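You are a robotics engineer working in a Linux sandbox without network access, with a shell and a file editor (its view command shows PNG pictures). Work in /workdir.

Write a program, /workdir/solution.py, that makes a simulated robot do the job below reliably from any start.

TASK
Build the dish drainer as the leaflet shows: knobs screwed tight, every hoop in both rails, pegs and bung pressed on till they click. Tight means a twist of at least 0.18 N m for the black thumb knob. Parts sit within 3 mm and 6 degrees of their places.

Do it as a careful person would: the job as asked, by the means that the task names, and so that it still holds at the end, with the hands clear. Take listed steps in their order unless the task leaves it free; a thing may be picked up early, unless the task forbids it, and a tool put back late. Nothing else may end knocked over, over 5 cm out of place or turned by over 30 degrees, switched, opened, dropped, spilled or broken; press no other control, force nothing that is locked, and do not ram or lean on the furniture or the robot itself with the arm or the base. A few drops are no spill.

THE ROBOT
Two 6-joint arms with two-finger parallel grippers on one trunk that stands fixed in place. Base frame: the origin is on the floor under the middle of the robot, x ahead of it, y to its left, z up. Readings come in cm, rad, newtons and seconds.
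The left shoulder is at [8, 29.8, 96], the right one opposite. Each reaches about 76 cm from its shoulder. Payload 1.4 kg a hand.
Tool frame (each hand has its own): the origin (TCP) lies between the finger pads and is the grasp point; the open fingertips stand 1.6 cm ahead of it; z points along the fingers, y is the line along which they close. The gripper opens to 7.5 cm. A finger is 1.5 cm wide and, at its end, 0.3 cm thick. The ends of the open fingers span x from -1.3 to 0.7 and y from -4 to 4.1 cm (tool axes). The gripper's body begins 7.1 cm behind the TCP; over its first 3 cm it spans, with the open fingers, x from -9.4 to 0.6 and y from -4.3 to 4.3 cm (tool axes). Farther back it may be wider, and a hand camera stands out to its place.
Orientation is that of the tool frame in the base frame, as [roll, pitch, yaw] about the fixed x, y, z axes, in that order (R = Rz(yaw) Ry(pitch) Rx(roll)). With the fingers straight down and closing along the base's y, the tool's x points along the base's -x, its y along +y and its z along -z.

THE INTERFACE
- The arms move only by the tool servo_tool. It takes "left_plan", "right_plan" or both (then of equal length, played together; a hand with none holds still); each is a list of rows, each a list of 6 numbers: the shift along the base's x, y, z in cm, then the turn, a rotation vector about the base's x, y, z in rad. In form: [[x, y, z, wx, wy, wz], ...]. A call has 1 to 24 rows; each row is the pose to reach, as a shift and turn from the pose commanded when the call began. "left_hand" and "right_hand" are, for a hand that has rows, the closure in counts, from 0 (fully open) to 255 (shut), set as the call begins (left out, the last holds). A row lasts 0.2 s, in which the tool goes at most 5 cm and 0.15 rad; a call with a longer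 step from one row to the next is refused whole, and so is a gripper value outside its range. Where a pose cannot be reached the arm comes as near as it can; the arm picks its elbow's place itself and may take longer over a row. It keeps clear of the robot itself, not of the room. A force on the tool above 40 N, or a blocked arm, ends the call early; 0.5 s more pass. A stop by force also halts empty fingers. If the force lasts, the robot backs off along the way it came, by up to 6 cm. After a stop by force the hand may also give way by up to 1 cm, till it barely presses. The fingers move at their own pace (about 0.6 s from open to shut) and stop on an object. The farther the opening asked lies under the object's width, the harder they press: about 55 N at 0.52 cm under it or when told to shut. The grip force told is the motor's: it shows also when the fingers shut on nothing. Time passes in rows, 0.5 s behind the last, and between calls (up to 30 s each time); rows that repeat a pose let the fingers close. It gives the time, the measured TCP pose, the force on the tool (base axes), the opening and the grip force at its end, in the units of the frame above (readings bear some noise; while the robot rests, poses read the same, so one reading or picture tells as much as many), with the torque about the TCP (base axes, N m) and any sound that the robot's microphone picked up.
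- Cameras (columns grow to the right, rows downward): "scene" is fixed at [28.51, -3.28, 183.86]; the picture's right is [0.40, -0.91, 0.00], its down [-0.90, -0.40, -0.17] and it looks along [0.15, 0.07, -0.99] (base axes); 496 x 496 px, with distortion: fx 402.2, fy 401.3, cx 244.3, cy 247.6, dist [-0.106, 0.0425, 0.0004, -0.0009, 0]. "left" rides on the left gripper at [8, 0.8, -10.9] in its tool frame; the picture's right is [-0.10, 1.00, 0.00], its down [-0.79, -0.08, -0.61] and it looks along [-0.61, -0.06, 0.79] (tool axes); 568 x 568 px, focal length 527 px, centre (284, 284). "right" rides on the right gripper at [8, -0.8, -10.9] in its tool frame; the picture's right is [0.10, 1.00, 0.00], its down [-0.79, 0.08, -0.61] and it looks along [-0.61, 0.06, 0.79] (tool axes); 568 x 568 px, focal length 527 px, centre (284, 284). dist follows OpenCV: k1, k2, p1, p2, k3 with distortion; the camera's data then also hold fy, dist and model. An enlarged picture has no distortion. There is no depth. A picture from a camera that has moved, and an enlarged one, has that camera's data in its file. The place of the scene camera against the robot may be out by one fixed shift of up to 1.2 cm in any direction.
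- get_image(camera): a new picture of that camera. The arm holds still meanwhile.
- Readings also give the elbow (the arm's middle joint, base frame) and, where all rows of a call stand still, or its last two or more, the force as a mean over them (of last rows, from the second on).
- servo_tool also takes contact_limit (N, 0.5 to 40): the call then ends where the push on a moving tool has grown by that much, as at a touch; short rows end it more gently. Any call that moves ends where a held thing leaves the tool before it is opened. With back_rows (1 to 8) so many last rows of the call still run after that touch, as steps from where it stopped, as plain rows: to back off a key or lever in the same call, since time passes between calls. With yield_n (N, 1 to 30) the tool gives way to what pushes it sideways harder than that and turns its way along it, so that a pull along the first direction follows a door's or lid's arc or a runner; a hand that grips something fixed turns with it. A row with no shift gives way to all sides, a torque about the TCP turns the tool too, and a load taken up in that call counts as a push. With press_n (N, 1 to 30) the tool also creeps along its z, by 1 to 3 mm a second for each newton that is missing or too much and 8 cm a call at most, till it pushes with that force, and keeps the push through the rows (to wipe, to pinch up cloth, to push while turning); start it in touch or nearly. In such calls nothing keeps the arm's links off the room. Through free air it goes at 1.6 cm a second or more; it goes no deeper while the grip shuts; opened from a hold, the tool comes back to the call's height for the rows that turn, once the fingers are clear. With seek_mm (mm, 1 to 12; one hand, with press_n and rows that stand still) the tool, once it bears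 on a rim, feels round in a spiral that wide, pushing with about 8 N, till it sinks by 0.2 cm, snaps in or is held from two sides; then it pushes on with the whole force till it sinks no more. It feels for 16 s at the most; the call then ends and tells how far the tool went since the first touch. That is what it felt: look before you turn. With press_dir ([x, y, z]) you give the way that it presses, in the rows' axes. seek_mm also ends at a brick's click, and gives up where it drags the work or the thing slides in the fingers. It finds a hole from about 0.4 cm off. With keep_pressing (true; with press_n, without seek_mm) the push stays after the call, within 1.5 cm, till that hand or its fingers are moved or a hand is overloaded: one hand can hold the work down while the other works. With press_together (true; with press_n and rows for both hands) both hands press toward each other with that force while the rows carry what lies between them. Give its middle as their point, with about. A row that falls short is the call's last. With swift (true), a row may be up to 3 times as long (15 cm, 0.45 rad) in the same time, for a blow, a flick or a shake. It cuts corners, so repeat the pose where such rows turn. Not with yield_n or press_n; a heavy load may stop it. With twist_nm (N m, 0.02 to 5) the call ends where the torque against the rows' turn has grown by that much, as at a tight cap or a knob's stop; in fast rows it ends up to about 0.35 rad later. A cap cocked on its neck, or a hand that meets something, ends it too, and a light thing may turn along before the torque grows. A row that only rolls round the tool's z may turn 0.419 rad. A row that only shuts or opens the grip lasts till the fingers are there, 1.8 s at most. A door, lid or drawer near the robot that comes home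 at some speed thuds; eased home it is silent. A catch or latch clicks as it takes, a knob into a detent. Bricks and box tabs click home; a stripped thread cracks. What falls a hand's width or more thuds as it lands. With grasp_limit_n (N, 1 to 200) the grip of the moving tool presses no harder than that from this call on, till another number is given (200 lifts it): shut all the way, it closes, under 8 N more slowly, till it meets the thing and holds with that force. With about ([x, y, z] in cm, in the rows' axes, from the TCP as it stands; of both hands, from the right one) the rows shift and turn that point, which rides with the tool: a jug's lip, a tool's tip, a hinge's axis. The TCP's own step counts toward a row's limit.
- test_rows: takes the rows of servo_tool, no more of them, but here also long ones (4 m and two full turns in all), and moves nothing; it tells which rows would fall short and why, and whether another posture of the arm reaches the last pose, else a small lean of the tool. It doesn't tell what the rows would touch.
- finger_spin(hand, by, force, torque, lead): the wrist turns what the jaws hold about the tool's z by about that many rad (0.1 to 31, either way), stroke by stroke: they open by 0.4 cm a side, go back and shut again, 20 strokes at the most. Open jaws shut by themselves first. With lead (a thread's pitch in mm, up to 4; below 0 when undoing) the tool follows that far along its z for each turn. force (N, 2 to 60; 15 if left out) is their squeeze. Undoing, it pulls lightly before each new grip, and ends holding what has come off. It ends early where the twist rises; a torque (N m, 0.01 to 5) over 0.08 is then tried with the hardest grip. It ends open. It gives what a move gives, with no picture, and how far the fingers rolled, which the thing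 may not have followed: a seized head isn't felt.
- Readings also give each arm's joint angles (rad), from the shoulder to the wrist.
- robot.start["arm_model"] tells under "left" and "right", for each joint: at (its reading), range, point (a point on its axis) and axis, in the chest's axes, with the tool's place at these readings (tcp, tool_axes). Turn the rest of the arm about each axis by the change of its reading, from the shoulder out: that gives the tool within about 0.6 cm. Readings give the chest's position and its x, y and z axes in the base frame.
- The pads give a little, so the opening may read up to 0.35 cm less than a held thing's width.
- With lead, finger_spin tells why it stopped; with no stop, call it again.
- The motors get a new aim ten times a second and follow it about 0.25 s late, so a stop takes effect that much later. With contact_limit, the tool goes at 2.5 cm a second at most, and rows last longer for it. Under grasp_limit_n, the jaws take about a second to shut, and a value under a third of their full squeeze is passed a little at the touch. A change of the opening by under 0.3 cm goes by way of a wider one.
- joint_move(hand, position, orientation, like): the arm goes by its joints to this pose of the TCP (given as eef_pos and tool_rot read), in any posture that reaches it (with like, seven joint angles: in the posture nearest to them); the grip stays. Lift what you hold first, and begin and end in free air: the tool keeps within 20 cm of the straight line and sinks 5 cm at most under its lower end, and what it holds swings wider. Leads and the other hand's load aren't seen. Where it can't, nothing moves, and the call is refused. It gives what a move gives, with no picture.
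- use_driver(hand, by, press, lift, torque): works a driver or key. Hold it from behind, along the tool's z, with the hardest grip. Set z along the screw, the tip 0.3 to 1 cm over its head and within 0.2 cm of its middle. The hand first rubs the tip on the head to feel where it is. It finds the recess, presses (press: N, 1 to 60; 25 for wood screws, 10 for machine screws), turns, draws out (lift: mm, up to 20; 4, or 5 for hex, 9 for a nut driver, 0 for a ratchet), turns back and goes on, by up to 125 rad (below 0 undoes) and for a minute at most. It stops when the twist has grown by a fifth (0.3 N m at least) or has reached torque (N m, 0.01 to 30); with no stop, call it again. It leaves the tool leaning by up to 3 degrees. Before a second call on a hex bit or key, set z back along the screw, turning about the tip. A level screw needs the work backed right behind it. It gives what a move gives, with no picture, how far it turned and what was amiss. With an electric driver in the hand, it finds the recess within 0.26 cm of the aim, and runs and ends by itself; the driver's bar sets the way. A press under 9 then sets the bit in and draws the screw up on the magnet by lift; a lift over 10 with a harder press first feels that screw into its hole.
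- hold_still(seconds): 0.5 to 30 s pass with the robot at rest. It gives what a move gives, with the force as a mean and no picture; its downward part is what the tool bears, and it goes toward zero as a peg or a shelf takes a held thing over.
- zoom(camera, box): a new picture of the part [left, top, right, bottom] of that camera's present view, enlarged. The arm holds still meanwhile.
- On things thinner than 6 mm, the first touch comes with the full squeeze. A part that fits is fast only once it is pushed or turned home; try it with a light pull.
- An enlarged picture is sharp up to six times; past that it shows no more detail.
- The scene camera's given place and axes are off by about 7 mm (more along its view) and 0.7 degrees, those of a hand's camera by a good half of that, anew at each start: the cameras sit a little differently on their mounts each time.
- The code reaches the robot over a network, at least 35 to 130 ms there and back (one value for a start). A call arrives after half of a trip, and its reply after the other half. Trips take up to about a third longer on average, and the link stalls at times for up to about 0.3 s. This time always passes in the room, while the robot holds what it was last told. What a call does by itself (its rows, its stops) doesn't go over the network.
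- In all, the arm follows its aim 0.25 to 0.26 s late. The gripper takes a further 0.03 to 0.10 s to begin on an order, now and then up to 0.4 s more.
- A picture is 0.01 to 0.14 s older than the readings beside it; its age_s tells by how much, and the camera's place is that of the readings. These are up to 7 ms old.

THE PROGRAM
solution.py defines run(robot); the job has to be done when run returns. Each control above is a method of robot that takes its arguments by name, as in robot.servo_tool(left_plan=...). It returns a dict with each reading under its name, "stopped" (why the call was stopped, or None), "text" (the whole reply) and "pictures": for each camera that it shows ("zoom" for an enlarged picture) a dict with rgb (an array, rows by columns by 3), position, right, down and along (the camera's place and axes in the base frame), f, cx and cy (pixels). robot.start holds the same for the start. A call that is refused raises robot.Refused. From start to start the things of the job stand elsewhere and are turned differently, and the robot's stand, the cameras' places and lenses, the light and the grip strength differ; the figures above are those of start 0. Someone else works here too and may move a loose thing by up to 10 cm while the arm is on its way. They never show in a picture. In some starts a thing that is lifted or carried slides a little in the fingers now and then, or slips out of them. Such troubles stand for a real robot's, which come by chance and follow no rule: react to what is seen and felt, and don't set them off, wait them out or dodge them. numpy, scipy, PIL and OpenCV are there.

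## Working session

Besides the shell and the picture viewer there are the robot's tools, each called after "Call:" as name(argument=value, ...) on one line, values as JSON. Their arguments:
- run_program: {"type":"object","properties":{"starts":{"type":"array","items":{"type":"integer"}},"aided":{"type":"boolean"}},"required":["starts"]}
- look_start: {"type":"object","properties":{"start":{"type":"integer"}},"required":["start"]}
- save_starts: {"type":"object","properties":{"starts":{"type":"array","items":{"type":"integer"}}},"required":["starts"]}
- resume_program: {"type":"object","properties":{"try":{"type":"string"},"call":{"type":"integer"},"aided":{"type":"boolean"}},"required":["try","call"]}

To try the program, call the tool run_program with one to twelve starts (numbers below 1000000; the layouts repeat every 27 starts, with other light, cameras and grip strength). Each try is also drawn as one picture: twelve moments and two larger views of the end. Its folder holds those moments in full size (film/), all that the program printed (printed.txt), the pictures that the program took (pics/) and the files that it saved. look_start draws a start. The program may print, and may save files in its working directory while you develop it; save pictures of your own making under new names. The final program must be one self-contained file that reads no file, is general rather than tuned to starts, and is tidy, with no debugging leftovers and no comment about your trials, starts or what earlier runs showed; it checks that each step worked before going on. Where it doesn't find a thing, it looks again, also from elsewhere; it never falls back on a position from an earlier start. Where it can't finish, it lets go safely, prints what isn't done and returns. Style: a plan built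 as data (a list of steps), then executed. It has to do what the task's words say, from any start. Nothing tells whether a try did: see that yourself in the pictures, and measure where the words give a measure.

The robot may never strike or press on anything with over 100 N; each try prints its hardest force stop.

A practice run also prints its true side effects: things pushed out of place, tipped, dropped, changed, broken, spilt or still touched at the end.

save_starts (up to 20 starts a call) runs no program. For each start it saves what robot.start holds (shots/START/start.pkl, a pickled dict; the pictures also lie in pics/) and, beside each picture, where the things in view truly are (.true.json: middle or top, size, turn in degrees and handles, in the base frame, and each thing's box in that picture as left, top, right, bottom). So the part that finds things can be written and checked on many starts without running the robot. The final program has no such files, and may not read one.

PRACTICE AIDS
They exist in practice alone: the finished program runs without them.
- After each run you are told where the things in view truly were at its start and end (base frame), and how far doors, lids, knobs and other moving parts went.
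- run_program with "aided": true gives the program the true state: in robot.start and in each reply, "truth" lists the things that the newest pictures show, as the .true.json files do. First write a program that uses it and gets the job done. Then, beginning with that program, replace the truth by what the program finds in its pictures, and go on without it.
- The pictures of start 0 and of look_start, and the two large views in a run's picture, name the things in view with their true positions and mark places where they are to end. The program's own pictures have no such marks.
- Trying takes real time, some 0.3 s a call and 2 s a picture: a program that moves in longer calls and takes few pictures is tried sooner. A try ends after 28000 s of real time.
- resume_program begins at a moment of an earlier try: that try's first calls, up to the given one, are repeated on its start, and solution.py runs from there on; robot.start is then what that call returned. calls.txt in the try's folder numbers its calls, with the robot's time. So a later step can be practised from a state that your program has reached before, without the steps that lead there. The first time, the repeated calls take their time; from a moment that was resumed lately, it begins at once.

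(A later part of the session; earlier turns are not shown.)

```bash
cd /workdir; cat src/f_handling.py
```

```text
# ---------------------------------------------------------------- handling

HOVER = 4.5
FOOTPRINT = Shape([block((-HALF_WIDTH, HALF_WIDTH), (-HALF_LENGTH, HALF_LENGTH), (-1, RIM))])
PROBE = Shape([lathe([(0.5, 0), (0.5, 1.5)])])
Move = namedtuple("Move", "cost arm grip opening start end")


class Handler(Bench):
    """Looks at loose things closely, picks them up and puts them down."""

    def nearest_arm(self, point):
        return min(self.arms, key=lambda arm: norm(point[:2] - arm.chain.foot[:2]))

    def loose(self, part=None):
        return [thing for thing in self.things if thing.shape not in (BASE, STAND)
                and not thing.mounted and part in (None, thing.shape)]

    def close_view(self, points, distance, bodies, unlike=None):
        """A slanting view from a hand that shows the most of the points, unlike another view."""
        middle = points.mean(0)
        arm = self.nearest_arm(middle)
        self.call_on(arm)
        if arm.opening < OPEN - 0.3:
            arm.set_opening(OPEN)

        def merit(tool):
            view = arm.foresight(tool)
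            shown = (view.shows(points, 25) & self.in_sight(view, points, bodies)).mean()
            slant = min(angle(view.eye - middle, Z), 50 * DEG)
            apart = min(angle(view.eye - middle, unlike.eye - middle), 60 * DEG) if unlike else 0
            return 3 * shown + slant + 2 * apart - 0.15 * norm(arm.angles(tool) - arm.angles(arm.aim))

        for farther in (0, 5, 10, 20):
            options = self.viewpoints(arm, [middle], distance + farther, 20)
            if options:
                self.travel(arm, max(options, key=merit))
                return arm.look()
        raise Trouble("there is no place to look from")

    def audit(self, view, *but):
        """Checks the other loose things that a close view happens to show; tells whether none is gone."""
        gone = []
        for thing in self.loose():
            part, bodies = thing.shape, self.bodies(thing)
            if (thing in but or part is HOOP or norm(thing.middle - view.eye) > 40
                    or self.in_sight(view, apply(thing.pose, np.r_[part.inner, part.swatch]), bodies).mean() < 0.75):
                continue
            found = self.match(part, thing.pose, view, bodies, 0.5, 0.1)
            if not thing.sure and found.upright and found.likeness > 0.9 * part.usual_likeness and part is not RAIL:
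                thing.pose, thing.sure = found.pose, True
            elif thing.sure and found.likeness < 0.12:
                thing.sure = False
                gone.append(thing)
        return not gone

    def look_out(self, arm, thing):
        """A view taken before the hand goes down, in which the neighbours must be where they were."""
        view = arm.look()
        if not self.audit(view, thing):
            raise Trouble(f"something near the {thing.shape.name} has been moved")
        return view

    def readings(self, thing, view):
        """Matches for a thing round its last place: lying flat, and leaning on something."""
        part, bodies = thing.shape, self.bodies(thing)
        flat = self.spot(part, view, grid(thing.middle, 2.4, 2.4, 0.3), bodies)
        best = max(flat, default=Match(0.0, thing.pose, view))
        leaning = [self.match(part, thing.pose, view, bodies, 0.3, 0.15)]
        if max(best, *leaning).likeness < 0.75 or not best.upright:
            upright = max((found for found in flat if found.upright), default=best)
            guesses = [thing.pose, best.pose] + [upright.pose] * (upright is not best)
            for guess, axis in itertools.product(guesses, circle(1, 0, count=6)):
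                tilt = turn(axis * min(0.55 / part.leverage[0], 0.45), apply(guess, part.middle))
                leaning.append(self.match(part, tilt @ guess, view, bodies, 0.3, 0.2))
        leaning = [self.match(part, found.pose, view, bodies, 0.1, 0.1) for found in sorted(leaning)[-6:]]
        matches = flat + [found._replace(leaning=True) for found in leaning]
        best = max(matches)
        if best.likeness < (0.8 if part.colour else 0.5):
            elsewhere = [found for found in self.spot(part, view, grid(thing.middle, 12, 12, 0.5), bodies, 6, 0.1)
                         if found.likeness > best.likeness + 0.05 and found.evidence > 0.7 * best.evidence
                         and self.vacant(part, found.pose, thing)]
            if elsewhere:
                return [max(elsewhere)]
        return matches

    def cross_check(self, thing, firsts, seconds):
        """Of the readings in two views, the way of lying that fits both best."""
        part, bodies = thing.shape, self.bodies(thing)

        def seen_like(found, anchor):
            shift = apply(anchor.pose, part.middle) - apply(found.pose, part.middle)
            again = self.match(part, pose(shift) @ found.pose, anchor.view, bodies, 0.35, 0.02 + 0.05 * found.leaning)
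            return again._replace(leaning=found.leaning)

        pairs = []
        for found in sorted(firsts)[-10:] + sorted(seconds)[-10:]:
            first = seen_like(seen_like(found, max(seconds)), max(firsts))
            pairs.append((first, seen_like(first, max(seconds))))
        return max(pairs, key=lambda pair: pair[0].evidence + pair[1].evidence)[1]

    def examine(self, thing):
        """Finds out just how a thing lies, from two sides unless it plainly stands upright.

        Tells whether it was there; if not, it is forgotten.
        """
        part, view, earlier = thing.shape, None, None
        for _ in range(4):
            before = thing.middle
            view = self.close_view(apply(thing.pose, part.inner), 20 + 1.2 * part.radius, self.bodies(thing), view)
            matches = self.readings(thing, view)
            self.audit(view, thing)
            found = max(matches)
            if found.likeness < 0.7 * part.usual_likeness:
                continue
            moved = norm(apply(found.pose, part.middle) - before) > 2.4
            if earlier and not moved:
                found = self.cross_check(thing, earlier, matches)
            thing.pose, thing.leaning = found.pose, found.leaning
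            if not moved and (earlier or found.upright and found.likeness > 0.6):
                thing.sure = True
                return True
            earlier = matches
        self.things.remove(thing)
        self.refuted.append(thing)
        return False

    def take_inventory(self):
        """Finds whatever is missing, and looks closely at whatever is in doubt."""
        with self.keeping_high():
            for _ in range(30):
                if self.missing():
                    self.survey()
                doubtful = [thing for thing in self.loose() if not thing.sure]
                if not doubtful:
                    return
                self.examine(min(doubtful, key=lambda thing: thing.middle[1]))
        raise Trouble("the parts cannot be made out")

    def locate(self, thing):
        """Measures a thing that is about to be gripped; tells whether it was there."""
        found = self.examine(thing)
        self.take_inventory()
        return found and thing in self.things

    def track(self, thing, view, slack):
        """Follows a thing as the hand comes nearer."""
        if thing.mounted:
            self.track_base(view, apply(inv(self.base.pose), thing.pose[:3, 3]))
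        lean, bodies = slack / 2 if thing.leaning else 0.015, self.bodies(thing)
        found = self.match(thing.shape, thing.pose, view, bodies, slack, lean)
        if found.likeness < 0.6:
            rough = self.match(thing.shape, thing.pose, view, bodies, 3 * slack, lean)
            other = self.match(thing.shape, rough.pose, view, bodies, slack, lean)
            if other.likeness > found.likeness + 0.1:
                found = other
        if found.likeness > 0.25:
            thing.pose = found.pose
        elif self.in_sight(view, apply(thing.pose, thing.shape.inner), bodies).mean() > 0.3 and not thing.mounted:
            raise Trouble(f"the {thing.shape.name} has moved")

    def reach(self, arm, thing, grip, poses, opening, rise=HOVER, ignore=(), spare=0.25):
        """Of some poses of a thing, the one where a grip is easiest, and its cost."""
        hand, options = whole_hand(round(opening, 1)), []
        for T in poses:
            tool = T @ grip.tool
            if tool[2, 2] > -0.25 or (hand.corners @ tool[2, :3]).min() + tool[2, 3] < self.table + 0.1:
                continue
            if (room := arm.room(tool)) > 0.06 and (room := min(room, arm.room(raised(tool, rise)))) > 0.06:
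                options.append((0.3 / room + 0.2 * abs(arm.angles(tool)[5]), T, tool))
        best = (np.inf, None)
        for cost, T, tool in sorted(options, key=lambda option: option[0]):
            if cost < best[0] - 0.3 and self.floor_gap(hand, tool) > 0.1 and self.gap(hand, tool, ignore, 0.3) > 0.25:
                gap = min(self.gap(hand, backed(tool, h), ignore) for h in (0, 1.5, 3, HOVER))
                if gap > spare and min(self.wrist_gap(arm, raised(tool, h)) for h in (0, rise)) > 1.0:
                    sights = apply(T, [grip.point, grip.point * [1, 1, 0.2]])
                    cost += 1 / gap + 2 * hidden((tool @ arm.mount)[:3, 3], sights, self.bodies(thing, self.base)).sum()
                    best = min(best, (cost, T), key=lambda option: option[0])
        return best

    def holds(self, thing, grips, arms):
        """Moves without an end: the ways in which a thing can be gripped where it lies, best first."""
        part, found = thing.shape, []
        gap = self.floor_gap(part, thing.pose)
        starts = part.alike(raised(thing.pose, -max(gap, -0.4) if gap < 0.3 else 0))
        for grip, arm in itertools.product(grips, arms):
            for play, extra in ((2.0, 0), (1.0, 1), (0.6, 5)):
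                opening = min(grip.width + play, OPEN)
                cost, start = self.reach(arm, thing, grip, starts, opening)
                if start is not None:
                    start = pose(thing.pose[:3, 3], start[:3, :3])
                    found.append(Move(grip.cost + cost + extra, arm, grip, opening, start, None))
                    break
        return sorted(found, key=lambda move: move.cost)

    def plan_move(self, thing, holds, ends, rise=HOVER, spare=0.25):
        """The best move that takes a thing, by one of some holds, to one of some poses; or None."""
        best = None
        for hold in holds:
            if best and hold.cost > best.cost - 1:
                break
            cost, end = self.reach(hold.arm, thing, hold.grip, ends, hold.grip.width + 1.0, rise, [thing], spare)
            if end is not None and (not best or hold.cost + cost < best.cost):
                best = hold._replace(cost=hold.cost + cost, end=end)
        return best

    def grasp(self, thing, move):
        arm, grip = move.arm, move.grip
        thing.pose = thing.origin = move.start
        self.call_on(arm)
        arm.set_opening(move.opening)
        self.travel(arm, backed(thing.pose @ grip.tool, HOVER))
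        self.track(thing, self.look_out(arm, thing), 0.25)
        tool = thing.pose @ grip.tool
        arm.play([backed(tool, HOVER)] * 2 + between(backed(tool, HOVER), backed(tool, 0.3), 0.5), rest=3)
        self.track(thing, arm.look(), 0.1)
        arm.line(thing.pose @ grip.tool, 0.2, rest=1)
        arm.set_opening(0)
        hold = inv(arm.tool) @ thing.pose
        point = apply(hold, grip.point)
        hold = pose(-Y * point[1]) @ turn(swing((hold @ grip.tool)[:3, 1], Y), point) @ hold
        arm.held, arm.hold, arm.grip = thing, hold, grip
        if not arm.gripping:
            raise Trouble(f"the fingers missed the {thing.shape.name}")

    def pick(self, thing, move):
        self.grasp(thing, move)
        move.arm.line(raised(move.arm.tool, HOVER), 0.4 if thing.shape is HOOP else 0.8)

    def check_hold(self, arm, view):
        """Measures where the held thing is in the fingers; tells whether it was seen."""
        thing, tool = arm.held, arm.tool
        if not arm.gripping:
            raise Trouble(f"the {thing.shape.name} has slipped out")
        frame = tool @ pose(apply(arm.hold, arm.grip.point))
        sway = 8 if thing.shape is HOOP else 1
        spread = np.array([0.04, 0.02, 0.04, 0.1 * sway, 0.4, 0.1])
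        found = None
        for wide in (1, [8, 1, 8, 4, 12, 2], [20, 2, 20, 5, 30, 4]):
            other = fit(thing.shape, tool @ arm.hold, [view], spread * wide, self.bodies(thing), frame)
            if not found or other.support > found.support + 0.06 + 5 / (found.count + 1):
                found = other
        if found.support < 0.25 and found.count > 30:
            return False
        thing.pose, arm.hold = found.pose, inv(tool) @ found.pose
        return True

    def let_go(self, arm):
        thing, arm.held = arm.held, None
        if not thing.mounted:
            thing.pose = arm.tool @ arm.hold
        arm.set_opening(min(arm.grip.width + 1.0, OPEN))
        arm.line(backed(arm.aim, HOVER), 0.6, rest=2)

    def put_down(self, arm, end):
        """Sets the held thing down by sight or, if it is not seen, by touch."""
        self.travel(arm, raised(end @ inv(arm.hold), 3.0))
        if self.check_hold(arm, arm.look()):
            tool = end @ inv(arm.hold)
            near = raised(tool, 0.6)
            arm.play(between(arm.aim, near, 0.6) + between(near, raised(tool, -0.15), 0.2), rest=1)
        else:
            arm.press(3, rest=15)
        self.let_go(arm)

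    def free_places(self, thing, rotation, near, within, keep_out=()):
        """Places with room round them, nearest first: for each, the poses that fit there."""
        part, standing = thing.shape, thing.shape.standing(rotation)
        low, high = self.mat.points[:, :2].min(0) - [0, 15], self.mat.points[:, :2].max(0) + [0, 16]
        footprint = apply(standing, part.inner[::len(part.inner) // 20 + 1] / 0.75 - part.middle / 3)
        footprint = (footprint[:, None] + circle(1.0, 0, count=4)).reshape(-1, 3)
        turns = [turn(Z * (self.mat_yaw + yaw * DEG)) for yaw in range(0, 360, 90 if part is RAIL else 15)]
        footprints = np.vstack([apply(T, footprint) for T in turns])
        places, taken = self.on_ground(grid(near, within, within, 1.5)), []
        places = places[((places[:, :2] > low) & (places[:, :2] < high)).all(1)]
        for place in places[np.argsort(norm(places[:, :2] - near[:2], axis=1))]:
            if any(norm(place - other) < 4 for other in taken) or self.gap(PROBE, pose(place), [thing]) < 2.0:
                continue
            under = self.on_ground(footprints + place)
            fine = (under[:, 2] == place[2]) & ((under[:, :2] > low) & (under[:, :2] < high)).all(1)
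            for solid in keep_out:
                fine &= solid.distance(footprints + place) > 0
            poses = [pose(place) @ T @ standing for T in itertools.compress(turns, fine.reshape(len(turns), -1).all(1))]
            poses = [T for T in poses if self.gap(part, T, [thing], 2.0) == 2.0]
            if poses:
                taken.append(place)
                yield poses + [T @ turn(Z * np.pi) for T in poses if rotation[2, 2] < 0.999]

    def carry(self, thing, holds, places):
        """Takes a thing to the first of some places that it can be taken to; tells whether there was one."""
        for ends in itertools.islice(places, 16 if holds else 0):
            if move := self.plan_move(thing, holds, ends, spare=1.0):
                self.pick(thing, move)
                self.put_down(move.arm, move.end)
                return True
        return False

    def can_right(self, arm, thing, T):
        """Whether a thing that lay so could be gripped steeply enough to be stood up."""
        return any(self.reach(arm, thing, grip, [T, T @ turn(Z * np.pi)], grip.width + 1, ignore=[thing])[0] < np.inf
                   for grip in thing.shape.grips if 40 < abs(grip.pitch) < (70 if thing.shape.leans else 55))

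    def set_aside(self, thing, keep_out=()):
        """Moves a thing to a handy place, upright if that can be done, else a step toward it."""
        part, arm = thing.shape, self.nearest_arm(thing.middle)
        tilt, holds = angle(thing.pose[:3, 2], Z), self.holds(thing, part.grips, self.arms)
        for rest in part.rests:
            new_tilt = angle(rest[:3, 2], Z)
            if new_tilt > tilt + 0.6:
                break
            for rotation in part.releases(rest):
                places = (ends for ends in self.free_places(thing, rotation, arm.chain.foot + 36 * X, 36, keep_out)
                          if new_tilt < tilt - 0.3 or norm(apply(ends[0], part.middle) - thing.middle) > 2)
                if 1 < new_tilt < 2:
                    places = ([T for T in ends if self.can_right(arm, thing, T)] for ends in places)
                if self.carry(thing, holds, places):
                    return True
        return False

    def shift(self, thing, keep_out=()):
        """Sets a thing aside or, if it is hemmed in, one of its neighbours."""
        if self.set_aside(thing, keep_out):
            return
        around = lathe([(15, 0), (15, 200)], *thing.middle[:2])
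        for other in sorted(self.in_lane(around, self.loose()), key=lambda other: norm(other.middle - thing.middle)):
            if other is not thing and other.shape is not HOOP and other in self.things:
                if not self.locate(other) or self.set_aside(other, [*keep_out, around]):
                    return
        raise Trouble(f"the {thing.shape.name} cannot be gripped where it lies")

    def lane(self, shape, T, way):
        """The room that a shape sweeps on its way, with some to spare."""
        points = apply(T, shape.corners)
        points = points[ConvexHull(points).vertices, None] + np.r_[circle(2.2, -1, count=8), circle(2.2, 20, count=8)]
        return Solid(np.r_[points, points + way].reshape(-1, 3))

    def in_lane(self, lane, things):
        return [thing for thing in things if lane.distance(apply(thing.pose, thing.shape.points)).min() < 0]

    def working_place(self):
        """Where the base should stand so that a hand can turn straight above each stud."""
        base = self.base.pose
        front = self.mat.points[:, 0].min()

        def cost(goal):
            way = goal - base[:3, 3]
            lane = self.lane(FOOTPRINT, base, way)
            studs = apply(base, [(*stud, 0) for stud in STUDS]) + way
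            far = max(min(norm((stud - arm.frames(arm.aim)[0, :3, 3])[:2]) for arm in self.arms) for stud in studs)
            overhang = front + 0.5 - (apply(base, [(*post, 0) for post in STUDS + PINS]) + way)[:, 0].min()
            cramped = 17.5 - abs(studs[:, 1] - self.all_of(STAND)[0].middle[1]).min()
            return (0.3 * max(far - 43.5, 0) ** 2 + 2 * max(overhang, 0) ** 2 + 0.2 * max(overhang + 3, 0)
                    + 0.25 * max(cramped, 0) + 0.15 * norm(way) + min(norm(way), 0.7) + len(self.in_lane(lane, self.loose()))
                    + 99 * len(self.in_lane(lane, self.all_of(STAND))))

        return min(grid(base[:3, 3] - 10 * X, 12, 18, 1.0), key=cost)

    def rim_grip(self, way):
        """The arm and the grip for sliding the base, where the pull runs through its middle."""
        base = self.base.pose
        half = np.array([HALF_WIDTH, HALF_LENGTH]) - 0.2
        point = (way @ base[:3, :3])[:2]
        across = np.argmax(abs(point) / half)
        point *= half[across] / abs(point[across])
        options = []
        for aside, yaw, roll, arm in itertools.product((0, -2, 2, -4, 4), (0, 180), (0, -7, 7), self.arms):
            at = point.copy()
            at[1 - across] = np.clip(at[1 - across] + aside, 3 - half[1 - across], half[1 - across] - 3)
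            for grip in pinches((*at, RIM - 0.4), 0.4, 0.25, abs(aside) + abs(roll), yaw + 90 - 90 * across, roll)[22:27]:
                cost, _ = self.reach(arm, self.base, grip, [base], 2.4)
                if cost < np.inf and arm.room(pose(way) @ base @ grip.tool) > 0.1:
                    lane = self.lane(whole_hand(2.4), base @ grip.tool, way)
                    options.append((cost + grip.cost + 3 * len(self.in_lane(lane, self.loose())), arm, grip, lane))
        if not options:
            raise Trouble("the rim of the base is out of reach")
        return min(options, key=lambda option: option[0])[1:]

    def pull_base(self, arm, grip, way):
        self.call_on(arm)
        arm.set_opening(2.4)
        self.travel(arm, raised(self.base.pose @ grip.tool, HOVER))
        self.track_base(arm.look(), grip.point, 3.0)
        tool = self.base.pose @ grip.tool
        arm.line(raised(tool, 1.0), 0.7, rest=2)
        arm.line(tool, 0.3, rest=2)
        arm.set_opening(0)
        if not 0.15 < arm.opening < 0.8:
            raise Trouble("the fingers missed the rim")
        end = pose(way) @ tool
        for force in (3, 4.5, 6, 8):
            left = (end[:3, 3] - arm.tool[:3, 3]) @ unit(way)
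            if left > 0.6:
                path = between(pose(-left * unit(way)) @ end, end, 0.6)
                arm.play([arm.pushing(T, force * unit(way)) for T in path], rest=2)
        arm.line(arm.tool, 0.6)
        self.shift_base(pose((arm.tool - tool)[:3, 3]) @ self.base.pose)
        self.level_base()
        arm.set_opening(2.0)
        arm.line(raised(arm.aim, HOVER))

    def track_base(self, view, point, doubt=1.0):
        """Measures the base against the hand, most exactly round a point of the base."""
        shape, bodies = self.assembly()
        base = self.base.pose
        about = apply(base, point)
        guess = turn(swing(base[:3, 2], Z), about) @ base
        spread = np.array([0.12 * doubt, 0.12 * doubt, 0.08 + 0.04 * doubt, 0.4, 0.4, 0.3 * doubt])
        frame = pose(about, guess[:3, :3])
        found = fit(shape, guess, [view], spread, bodies, frame)
        if found.support < 0.7:
            others = [fit(shape, guess @ pose(Y * along), [view], (0.6, 0.25, *spread[2:5], 2), bodies, frame)
                      for along in (-1.5, -1, -0.5, 0, 0.5, 1, 1.5)]
            other = fit(shape, max(others, key=lambda each: each.support).pose, [view], spread, bodies, frame)
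            if other.support > found.support + 0.04:
                found = other
        if found.support < 0.35:
            raise Trouble("the base has moved")
        self.shift_base(found.pose)

    def check_base(self):
        """Finds the base again, by hand or else with the fixed camera."""
        for _ in range(2):
            if self.refind_base(self.close_view(apply(self.base.pose, BASE.skin[::9]), 38, [])):
                return
            self.call_on(None)
            self.refind_base(self.scene_view(apply(self.base.pose, circle(32, 0))))
        raise Trouble("the base is not to be found")

    def clear_way(self, way):
        """Sets aside what the base or the hand would run into; returns the arm and its grip."""
        lanes = [self.lane(FOOTPRINT, self.base.pose, way)]
        for _ in range(20):
            blocking = self.in_lane(lanes[0], self.loose())
            if not blocking:
                arm, grip, lane = self.rim_grip(way)
                lanes[1:] = [lane]
                blocking = self.in_lane(lane, self.loose())
                if not blocking:
                    return arm, grip
            thing = max(blocking, key=lambda thing: thing.shape.radius)
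            if self.locate(thing) and any(self.in_lane(lane, [thing]) for lane in lanes):
                self.shift(thing, lanes)
        raise Trouble("the way of the base cannot be cleared")

    def bring_base_near(self):
        for near_enough in (1.2, 2.1, 2.1):
            way = self.working_place() - self.base.pose[:3, 3]
            if norm(way) < near_enough:
                return
            self.pull_base(*self.clear_way(way), way)
            self.check_base()
```

```bash
cd /workdir; cat src/g_building.py
```

```text
# ---------------------------------------------------------------- building

# A seat is a part's place on the base. At entry above it the part meets its guides with
# its feet (points of the part); it is then laid down, screwed or clicked on.
Seat = namedtuple("Seat", "part pose entry fasten feet", defaults=([(0, 0, 0)],))
RAIL_TOP = FLOOR + 2.0
SEATS = (
    [Seat(RAIL, pose((x, 5.5, FLOOR), rot(Z * 90 * DEG)), STUD_TOP - FLOOR, "lay", [11.5 * X, -11.5 * X])
     for x in (5, -5)]
    + [Seat(KNOB, pose((*stud, RAIL_TOP)), STUD_TOP - RAIL_TOP, "screw") for stud in STUDS]
    + [Seat(BUNG, pose((*DRAIN, DRAIN_TOP - 0.86)), 0.86, "click")]
    + [Seat(HOOP, pose((0, 5.5 + y, FLOOR)), 2.0, "lay", [5 * X, -5 * X]) for y in HOOP_HOLES]
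    + [Seat(CUP, pose((*RING, FLOOR)), RING_TOP - FLOOR, "lay")]
    + [Seat(DIVIDER, pose((*RING, FLOOR + 0.2)), 7.8, "lay")]
    + [Seat(PEG, pose((*pin, FLOOR)), PIN_TOP - FLOOR, "click") for pin in PINS]
)
TURNING_GRIP = min(KNOB.grips, key=lambda grip: grip.cost)
KNOB_CLEARANCE = 0.4  # the hand turns a knob as if it stood this much higher, clear of the rail
TIGHT = 0.42  # N m as read, which includes the friction of the wrist
ASIDE = (0, 0, 0.15, -0.15, 0.3, -0.3)  # aims tried in turn along the line of sight, where a picture tells least
GIVE = 1 / 30  # cm per N that the hand yields without the readings showing it
STEEPEST = {"lay": 23, "screw": 0, "click": 15}  # the most pitch, in degrees, of a grip that mounts a part
SEATED = {"lay": 0.4, "screw": 0.25, "click": 0.25}  # the most that a seated part may seem to stand proud


def seated(seat, offset):
    return offset[2] < SEATED[seat.fasten] and abs(offset[5]) < 4 * DEG


class Builder(Handler):
    """Puts the parts on the base."""

    def find_bench(self):
        with self.keeping_high():
            self.call_on(None)
        self.find_base()
        self.find_mat()
        self.find_leaflet()

    def calibrate_arms(self):
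        with self.keeping_high():
            for arm in self.arms:
                self.call_on(arm)
                self.calibrate(arm)
        shift = np.mean([arm.errors[FOOT] for arm in self.arms], axis=0)
        self.furniture.update({name: Solid(solid.points + shift) for name, solid in TRUNK.items()})

    def plan_mount(self, thing, seat):
        place = self.base.pose @ seat.pose
        arms = [self.nearest_arm(place[:3, 3])] if seat.fasten == "screw" else self.arms
        grips = [grip for grip in seat.part.grips if abs(grip.pitch) <= STEEPEST[seat.fasten]]
        holds, ends = self.holds(thing, grips, arms), seat.part.alike(place)
        if thing.mounted and holds:
            return holds[0]._replace(end=min(ends, key=lambda end: norm(change(holds[0].start, end))))
        return self.plan_move(thing, holds, ends, seat.entry + 3)

    def relay_places(self, thing, seat):
        """Free places between the arms from which a thing could be mounted."""
        middle = min(apply(self.base.pose, np.outer(np.arange(-15, 16), Y)), key=lambda point: abs(point[1]))
        for ends in itertools.islice(self.free_places(thing, np.eye(3), middle, 18), 24):
            now, thing.pose = thing.pose, ends[0]
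            move = self.plan_mount(thing, seat)
            thing.pose = now
            if move:
                yield ends

    def fetch(self, seat):
        """Picks up a part in a grip that can mount it, first putting it where that is possible."""
        arm = self.nearest_arm((self.base.pose @ seat.pose)[:3, 3])
        for _ in range(8):
            thing = min(self.loose(seat.part), key=lambda thing: norm((thing.middle - arm.chain.foot)[:2]))
            if not self.locate(thing):
                continue
            if move := self.plan_mount(thing, seat):
                self.pick(thing, move)
                return move
            holds = [] if self.nearest_arm(thing.middle) is arm else self.holds(thing, seat.part.grips, self.arms)
            if not self.carry(thing, holds, self.relay_places(thing, seat)):
                self.shift(thing)
        raise Trouble(f"the {seat.part.name} cannot be gripped as it has to be")

    def above(self, arm, seat, height):
        """The tool's pose that holds the part so high above its seat."""
        return self.base.pose @ raised(seat.pose, height) @ inv(arm.hold)

    def standoff(self, arm, seat):
        """Where the feet of the held part are, seen from their places."""
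        return apply(inv(self.base.pose @ seat.pose) @ arm.tool @ arm.hold, seat.feet) - seat.feet

    def sight(self, arm, seat, doubt=1.0):
        """Measures the held part and the base in one picture; returns the part's height."""
        view = arm.look()
        if not self.check_hold(arm, view) and not arm.held.mounted:
            raise Trouble(f"the {seat.part.name} is not seen in the fingers")
        self.track_base(view, seat.pose[:3, 3], doubt)
        return self.standoff(arm, seat)[:, 2].max()

    def sink(self, arm, seat, height):
        """Lowers the part straight down toward a height; returns the height that it gets to."""
        arm.line(raised(arm.aim, (self.above(arm, seat, height) - arm.aim)[2, 3]), 0.3, rest=1)
        return self.standoff(arm, seat)[:, 2].max()

    def approach(self, arm, seat, aside):
        """Lowers the part to just over its guides, aiming off by what the soft arm lags sideways."""
        high, low = (self.above(arm, seat, seat.entry + height) for height in (2.2, 1.1))
        arm.play(between(arm.aim, high, 0.6) + between(high, low, 0.3), rest=3)
        self.sight(arm, seat)
        for height in (0.7, 0.3):
            lag = 0.8 * change(arm.tool, arm.aim) * [1, 1, 0, 0, 0, 1]
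            tool = self.above(arm, seat, seat.entry + height) @ pose(aside * X)
            arm.line(changed(tool, np.clip(lag, -0.5, 0.5)), 0.2, rest=2)

    def enter(self, arm, seat):
        """Tries to get the part onto its guides; tells whether it went."""
        if seat.fasten == "click":
            return self.snap(arm, 22, seek_mm=4) or self.sight(arm, seat) < seat.entry - 0.5
        if self.sink(arm, seat, seat.entry - 0.8) > seat.entry - 0.35:
            return False
        deeper = max(seat.entry - 1.6, 0)
        return (seat.fasten == "screw"
                or self.sink(arm, seat, deeper) + GIVE * arm.read("contact_force")[2] < deeper + 0.8)

    def insert(self, arm, seat):
        """Brings the held part over its seat and onto its guides."""
        if seat.fasten == "screw":
            seat = max(self.strokes(arm, seat), key=len)[0]
        self.travel(arm, self.above(arm, seat, seat.entry + 3))
        self.sight(arm, seat, 2.0)
        for aside in ASIDE:
            if norm(rotvec(arm.hold @ arm.grip.tool)) > 15 * DEG:
                raise Trouble(f"the {seat.part.name} has turned in the fingers")
            self.approach(arm, seat, aside)
            if self.enter(arm, seat):
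                arm.held.mounted = True
                return
        raise Trouble(f"the {seat.part.name} does not go in")

    def lay(self, arm, seat):
        arm.line(self.above(arm, seat, -0.1), 0.3)
        for force, options in ((3, {}), (8, {}), (10, {"seek_mm": 3})):
            arm.press(force, **options)
            if self.sight(arm, seat) < 0.2:
                return
        arm.held.mounted = False
        raise Trouble(f"the {seat.part.name} does not go down")

    def snap(self, arm, force, **options):
        """Presses; tells whether a click was heard."""
        self.link.heard = ""
        arm.press(force, **options)
        return "snap" in self.link.heard or "click" in self.link.heard

    def click(self, arm, seat):
        if "snap" in self.link.heard or "click" in self.link.heard:
            return
        if not (self.snap(arm, 30, rest=15) or self.sight(arm, seat) < 0.15):
            arm.held.mounted = False
            raise Trouble(f"the {seat.part.name} does not click")

    def strokes(self, arm, seat):
        """The clockwise rows of seats through which the hand can turn a knob."""
        rows, hand = [[]], whole_hand(5.4)
        for yaw in np.arange(0, 4 * np.pi, 0.14):
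            turned = seat._replace(pose=seat.pose @ turn(-Z * yaw))
            tool = self.above(arm, turned, 0.2)
            if min(arm.room(tool), arm.room(raised(tool, 4))) > 0.06 and self.gap(hand, tool, [arm.held]) > 0.25:
                rows[-1].append(turned)
            else:
                rows.append([])
        rows = [row for row in rows if len(row) >= 5]
        if not rows:
            raise Trouble("there is no room to turn the knob")
        return rows

    def present_stroke(self, arm, seat):
        def merit(row):
            return len(row) - 100 * min(norm(change(arm.aim, self.above(arm, each, 0))[3:]) for each in row)

        return max(self.strokes(arm, seat), key=merit)

    def seating(self, thing, seat, view):
        """How a part sits on its guides, as a shift and turn from its seat; None if it is not seen there."""
        self.track_base(view, seat.pose[:3, 3])
        thing.pose = self.base.pose @ seat.pose
        spread = (0.04, 0.04, 0.3, 0.7, 0.7, 8 if seat.part is DIVIDER else 0.5)
        fits = [fit(seat.part, raised(thing.pose, height), [view], spread, self.bodies(thing))
                for height in (0, min(seat.entry, 1.2) / 2)]
        found = fits[int(fits[1].support > fits[0].support + 0.03)]
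        return change(np.eye(4), inv(thing.pose) @ found.pose) if found.support > 0.35 else None

    def regrip(self, arm, row):
        """Turns the open hand back along a row and takes the knob again; returns the knob's height."""
        arm.set_opening(5.4)
        arm.play([self.above(arm, seat, KNOB_CLEARANCE) for seat in row[::2][::-1]], rest=3, swift=True)
        offset = self.seating(arm.held, row[0], arm.look())
        if offset is None:
            raise Trouble("the knob is not on its stud")
        if norm(self.standoff(arm, row[0]) - Z * KNOB_CLEARANCE) > 0.25:
            arm.line(self.above(arm, row[0], KNOB_CLEARANCE), rest=2)
        arm.set_opening(0)
        if not arm.gripping:
            raise Trouble("the fingers missed the knob")
        return offset[2]

    def ahead(self, arm, row, height):
        """The tool's poses along what is left of a row."""
        tools = [self.above(arm, seat, height) for seat in row]
        return tools[np.argmin([norm(change(arm.aim, tool)[3:]) for tool in tools]) + 1:]

    def tighten(self, arm, row):
        """Turns on by little until the knob is tight; tells whether the row sufficed."""
        for tool in self.ahead(arm, row, KNOB_CLEARANCE):
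            arm.play([tool], rest=2)
            if arm.read("torque")[2] > TIGHT:
                return True
        return False

    def screw(self, arm, seat):
        """Turns a knob down stroke by stroke; each stroke draws the loose base back to where it stood."""
        anchor = self.base.pose @ seat.pose
        arm.play(self.ahead(arm, self.present_stroke(arm, seat), 0.2)[:24], twist_nm=0.25)
        arm.grip, arm.hold = TURNING_GRIP, inv(TURNING_GRIP.tool)
        row = self.present_stroke(arm, seat)
        for _ in range(500 // len(row)):
            height = self.regrip(arm, row)
            drift = change(anchor, self.base.pose @ seat.pose)[:3] * [1, 1, 0]
            tools = [pose(-np.clip(drift, -0.4, 0.4)) @ tool for tool in self.ahead(arm, row, KNOB_CLEARANCE)]
            if height > 0.2:
                arm.play(tools[1::2], swift=True)
            elif arm.play(tools[:24], twist_nm=0.15) and self.tighten(arm, row):
                return
        raise Trouble("the knob does not get tight")

    def inspect(self, thing, seat, view=None):
        """The seating of a part that was left on its guides; a doubtful one is seen from more sides."""
        offsets = []
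        for k in range(3):
            if k or not view:
                points = apply(thing.pose, seat.part.inner)
                view = self.close_view(points, 20 + seat.part.radius, self.bodies(thing), view)
            offset = self.seating(thing, seat, view)
            self.level_base()
            if offset is not None:
                offsets.append(offset)
                if seated(seat, offset) or len(offsets) > 1:
                    break
        if not offsets:
            thing.mounted = thing.sure = False
            raise Trouble(f"the {seat.part.name} is not in its place")
        return offsets[-1]

    def occupant(self, seat):
        """The part that an earlier attempt left on a seat, if any."""
        place = (self.base.pose @ seat.pose)[:3, 3]
        return next((thing for thing in self.all_of(seat.part)
                     if thing.mounted and norm((thing.pose[:3, 3] - place)[:2]) < 1.4), None)

    def mount(self, seat):
        if thing := self.occupant(seat):
            offset = self.inspect(thing, seat)
            thing.pose = self.base.pose @ seat.pose @ pose(Z * offset[2], rot(Z * offset[5]))
            move = self.plan_mount(thing, seat)
            if not move:
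                raise Trouble(f"the {seat.part.name} cannot be gripped again")
            self.grasp(thing, move)
        else:
            move = self.fetch(seat)
        arm, thing, seat = move.arm, move.arm.held, seat._replace(pose=inv(self.base.pose) @ move.end)
        self.link.heard = ""
        if not thing.mounted:
            self.insert(arm, seat)
        getattr(self, seat.fasten)(arm, seat)
        self.let_go(arm)
        if not seated(seat, self.inspect(thing, seat, arm.look())):
            raise Trouble(f"the {seat.part.name} does not sit right")

    def lift_clear(self, arm):
        for _ in range(5):
            higher = (raised if arm.held else backed)(arm.tool, 2.5)
            if arm is self.at_work and self.arm_gap(arm, arm.tool) < 2.0 and arm.room(higher) > 0.02:
                arm.line(higher, 0.6)

    def stow(self, arm):
        """Puts what the hand holds on any free place."""
        thing, grip = arm.held, arm.grip._replace(tool=inv(arm.hold))
        for rest in thing.shape.rests:
            places = self.free_places(thing, rest[:3, :3], arm.chain.foot + 34 * X, 36)
            if thing.shape is HOOP:
                slots = [self.all_of(STAND)[0].pose @ slot for slot in STAND_SLOTS]
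                places = itertools.chain(([slot] for slot in slots if self.vacant(HOOP, slot, thing)), places)
            for ends in itertools.islice(places, 20):
                _, end = self.reach(arm, thing, grip, [T for end in ends for T in thing.shape.alike(end)],
                                    grip.width + 1.0, ignore=[thing])
                if end is not None:
                    return self.put_down(arm, end)
        self.put_down(arm, thing.origin)

    def free_hands(self):
        """Gets the hands empty and clear."""
        for arm in self.arms:
            if arm.held and (arm.held.mounted or not arm.gripping):
                if not arm.held.mounted:
                    T = arm.tool @ arm.hold
                    arm.held.pose, arm.held.sure = raised(T, -self.floor_gap(arm.held.shape, T)), False
                arm.held = None
            if not arm.held and arm.read("grasp_force") > 3:
                arm.set_opening(min(arm.opening + 1.0, OPEN))
            self.lift_clear(arm)
            if arm.held:
                self.stow(arm)

    def recover(self):
        """Finds out how things stand after a failed attempt."""
        self.free_hands()
        if self.all_of(STAND):
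            with self.keeping_high():
                self.check_base()
            self.take_inventory()

    def withdraw(self):
        self.free_hands()
        self.call_on(None)

    def attempt(self, step):
        """Carries out a step, trying again after a trouble; tells whether it is done."""
        for tries in range(5):
            try:
                if tries:
                    self.recover()
                step.action(self, *step.arguments)
                return True
            except Trouble as trouble:
                print(f"{step.name}: {trouble}")
        return False


# ---------------------------------------------------------------- the plan

Step = namedtuple("Step", "name action arguments", defaults=((),))
WITHDRAW = Step("take the hands away", Builder.withdraw)
PLAN = [
    Step("find the base and the table", Builder.find_bench),
    Step("calibrate the arms", Builder.calibrate_arms),
    Step("find the parts", Builder.take_inventory),
    Step("bring the base within reach", Builder.bring_base_near),
    *(Step(f"mount {part.name} {number}", Builder.mount, (seat,))
      for part, seats in itertools.groupby(SEATS, key=lambda seat: seat.part)
      for number, seat in enumerate(seats, 1)),
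    WITHDRAW,
]


def run(robot):
    builder = Builder(robot)
    for done, step in enumerate(PLAN):
        if not builder.attempt(step):
            builder.attempt(WITHDRAW)
            print("Not done:", ", ".join(step.name for step in PLAN[done:-1] or [step]))
            return
    print("The dish drainer is built.")
```

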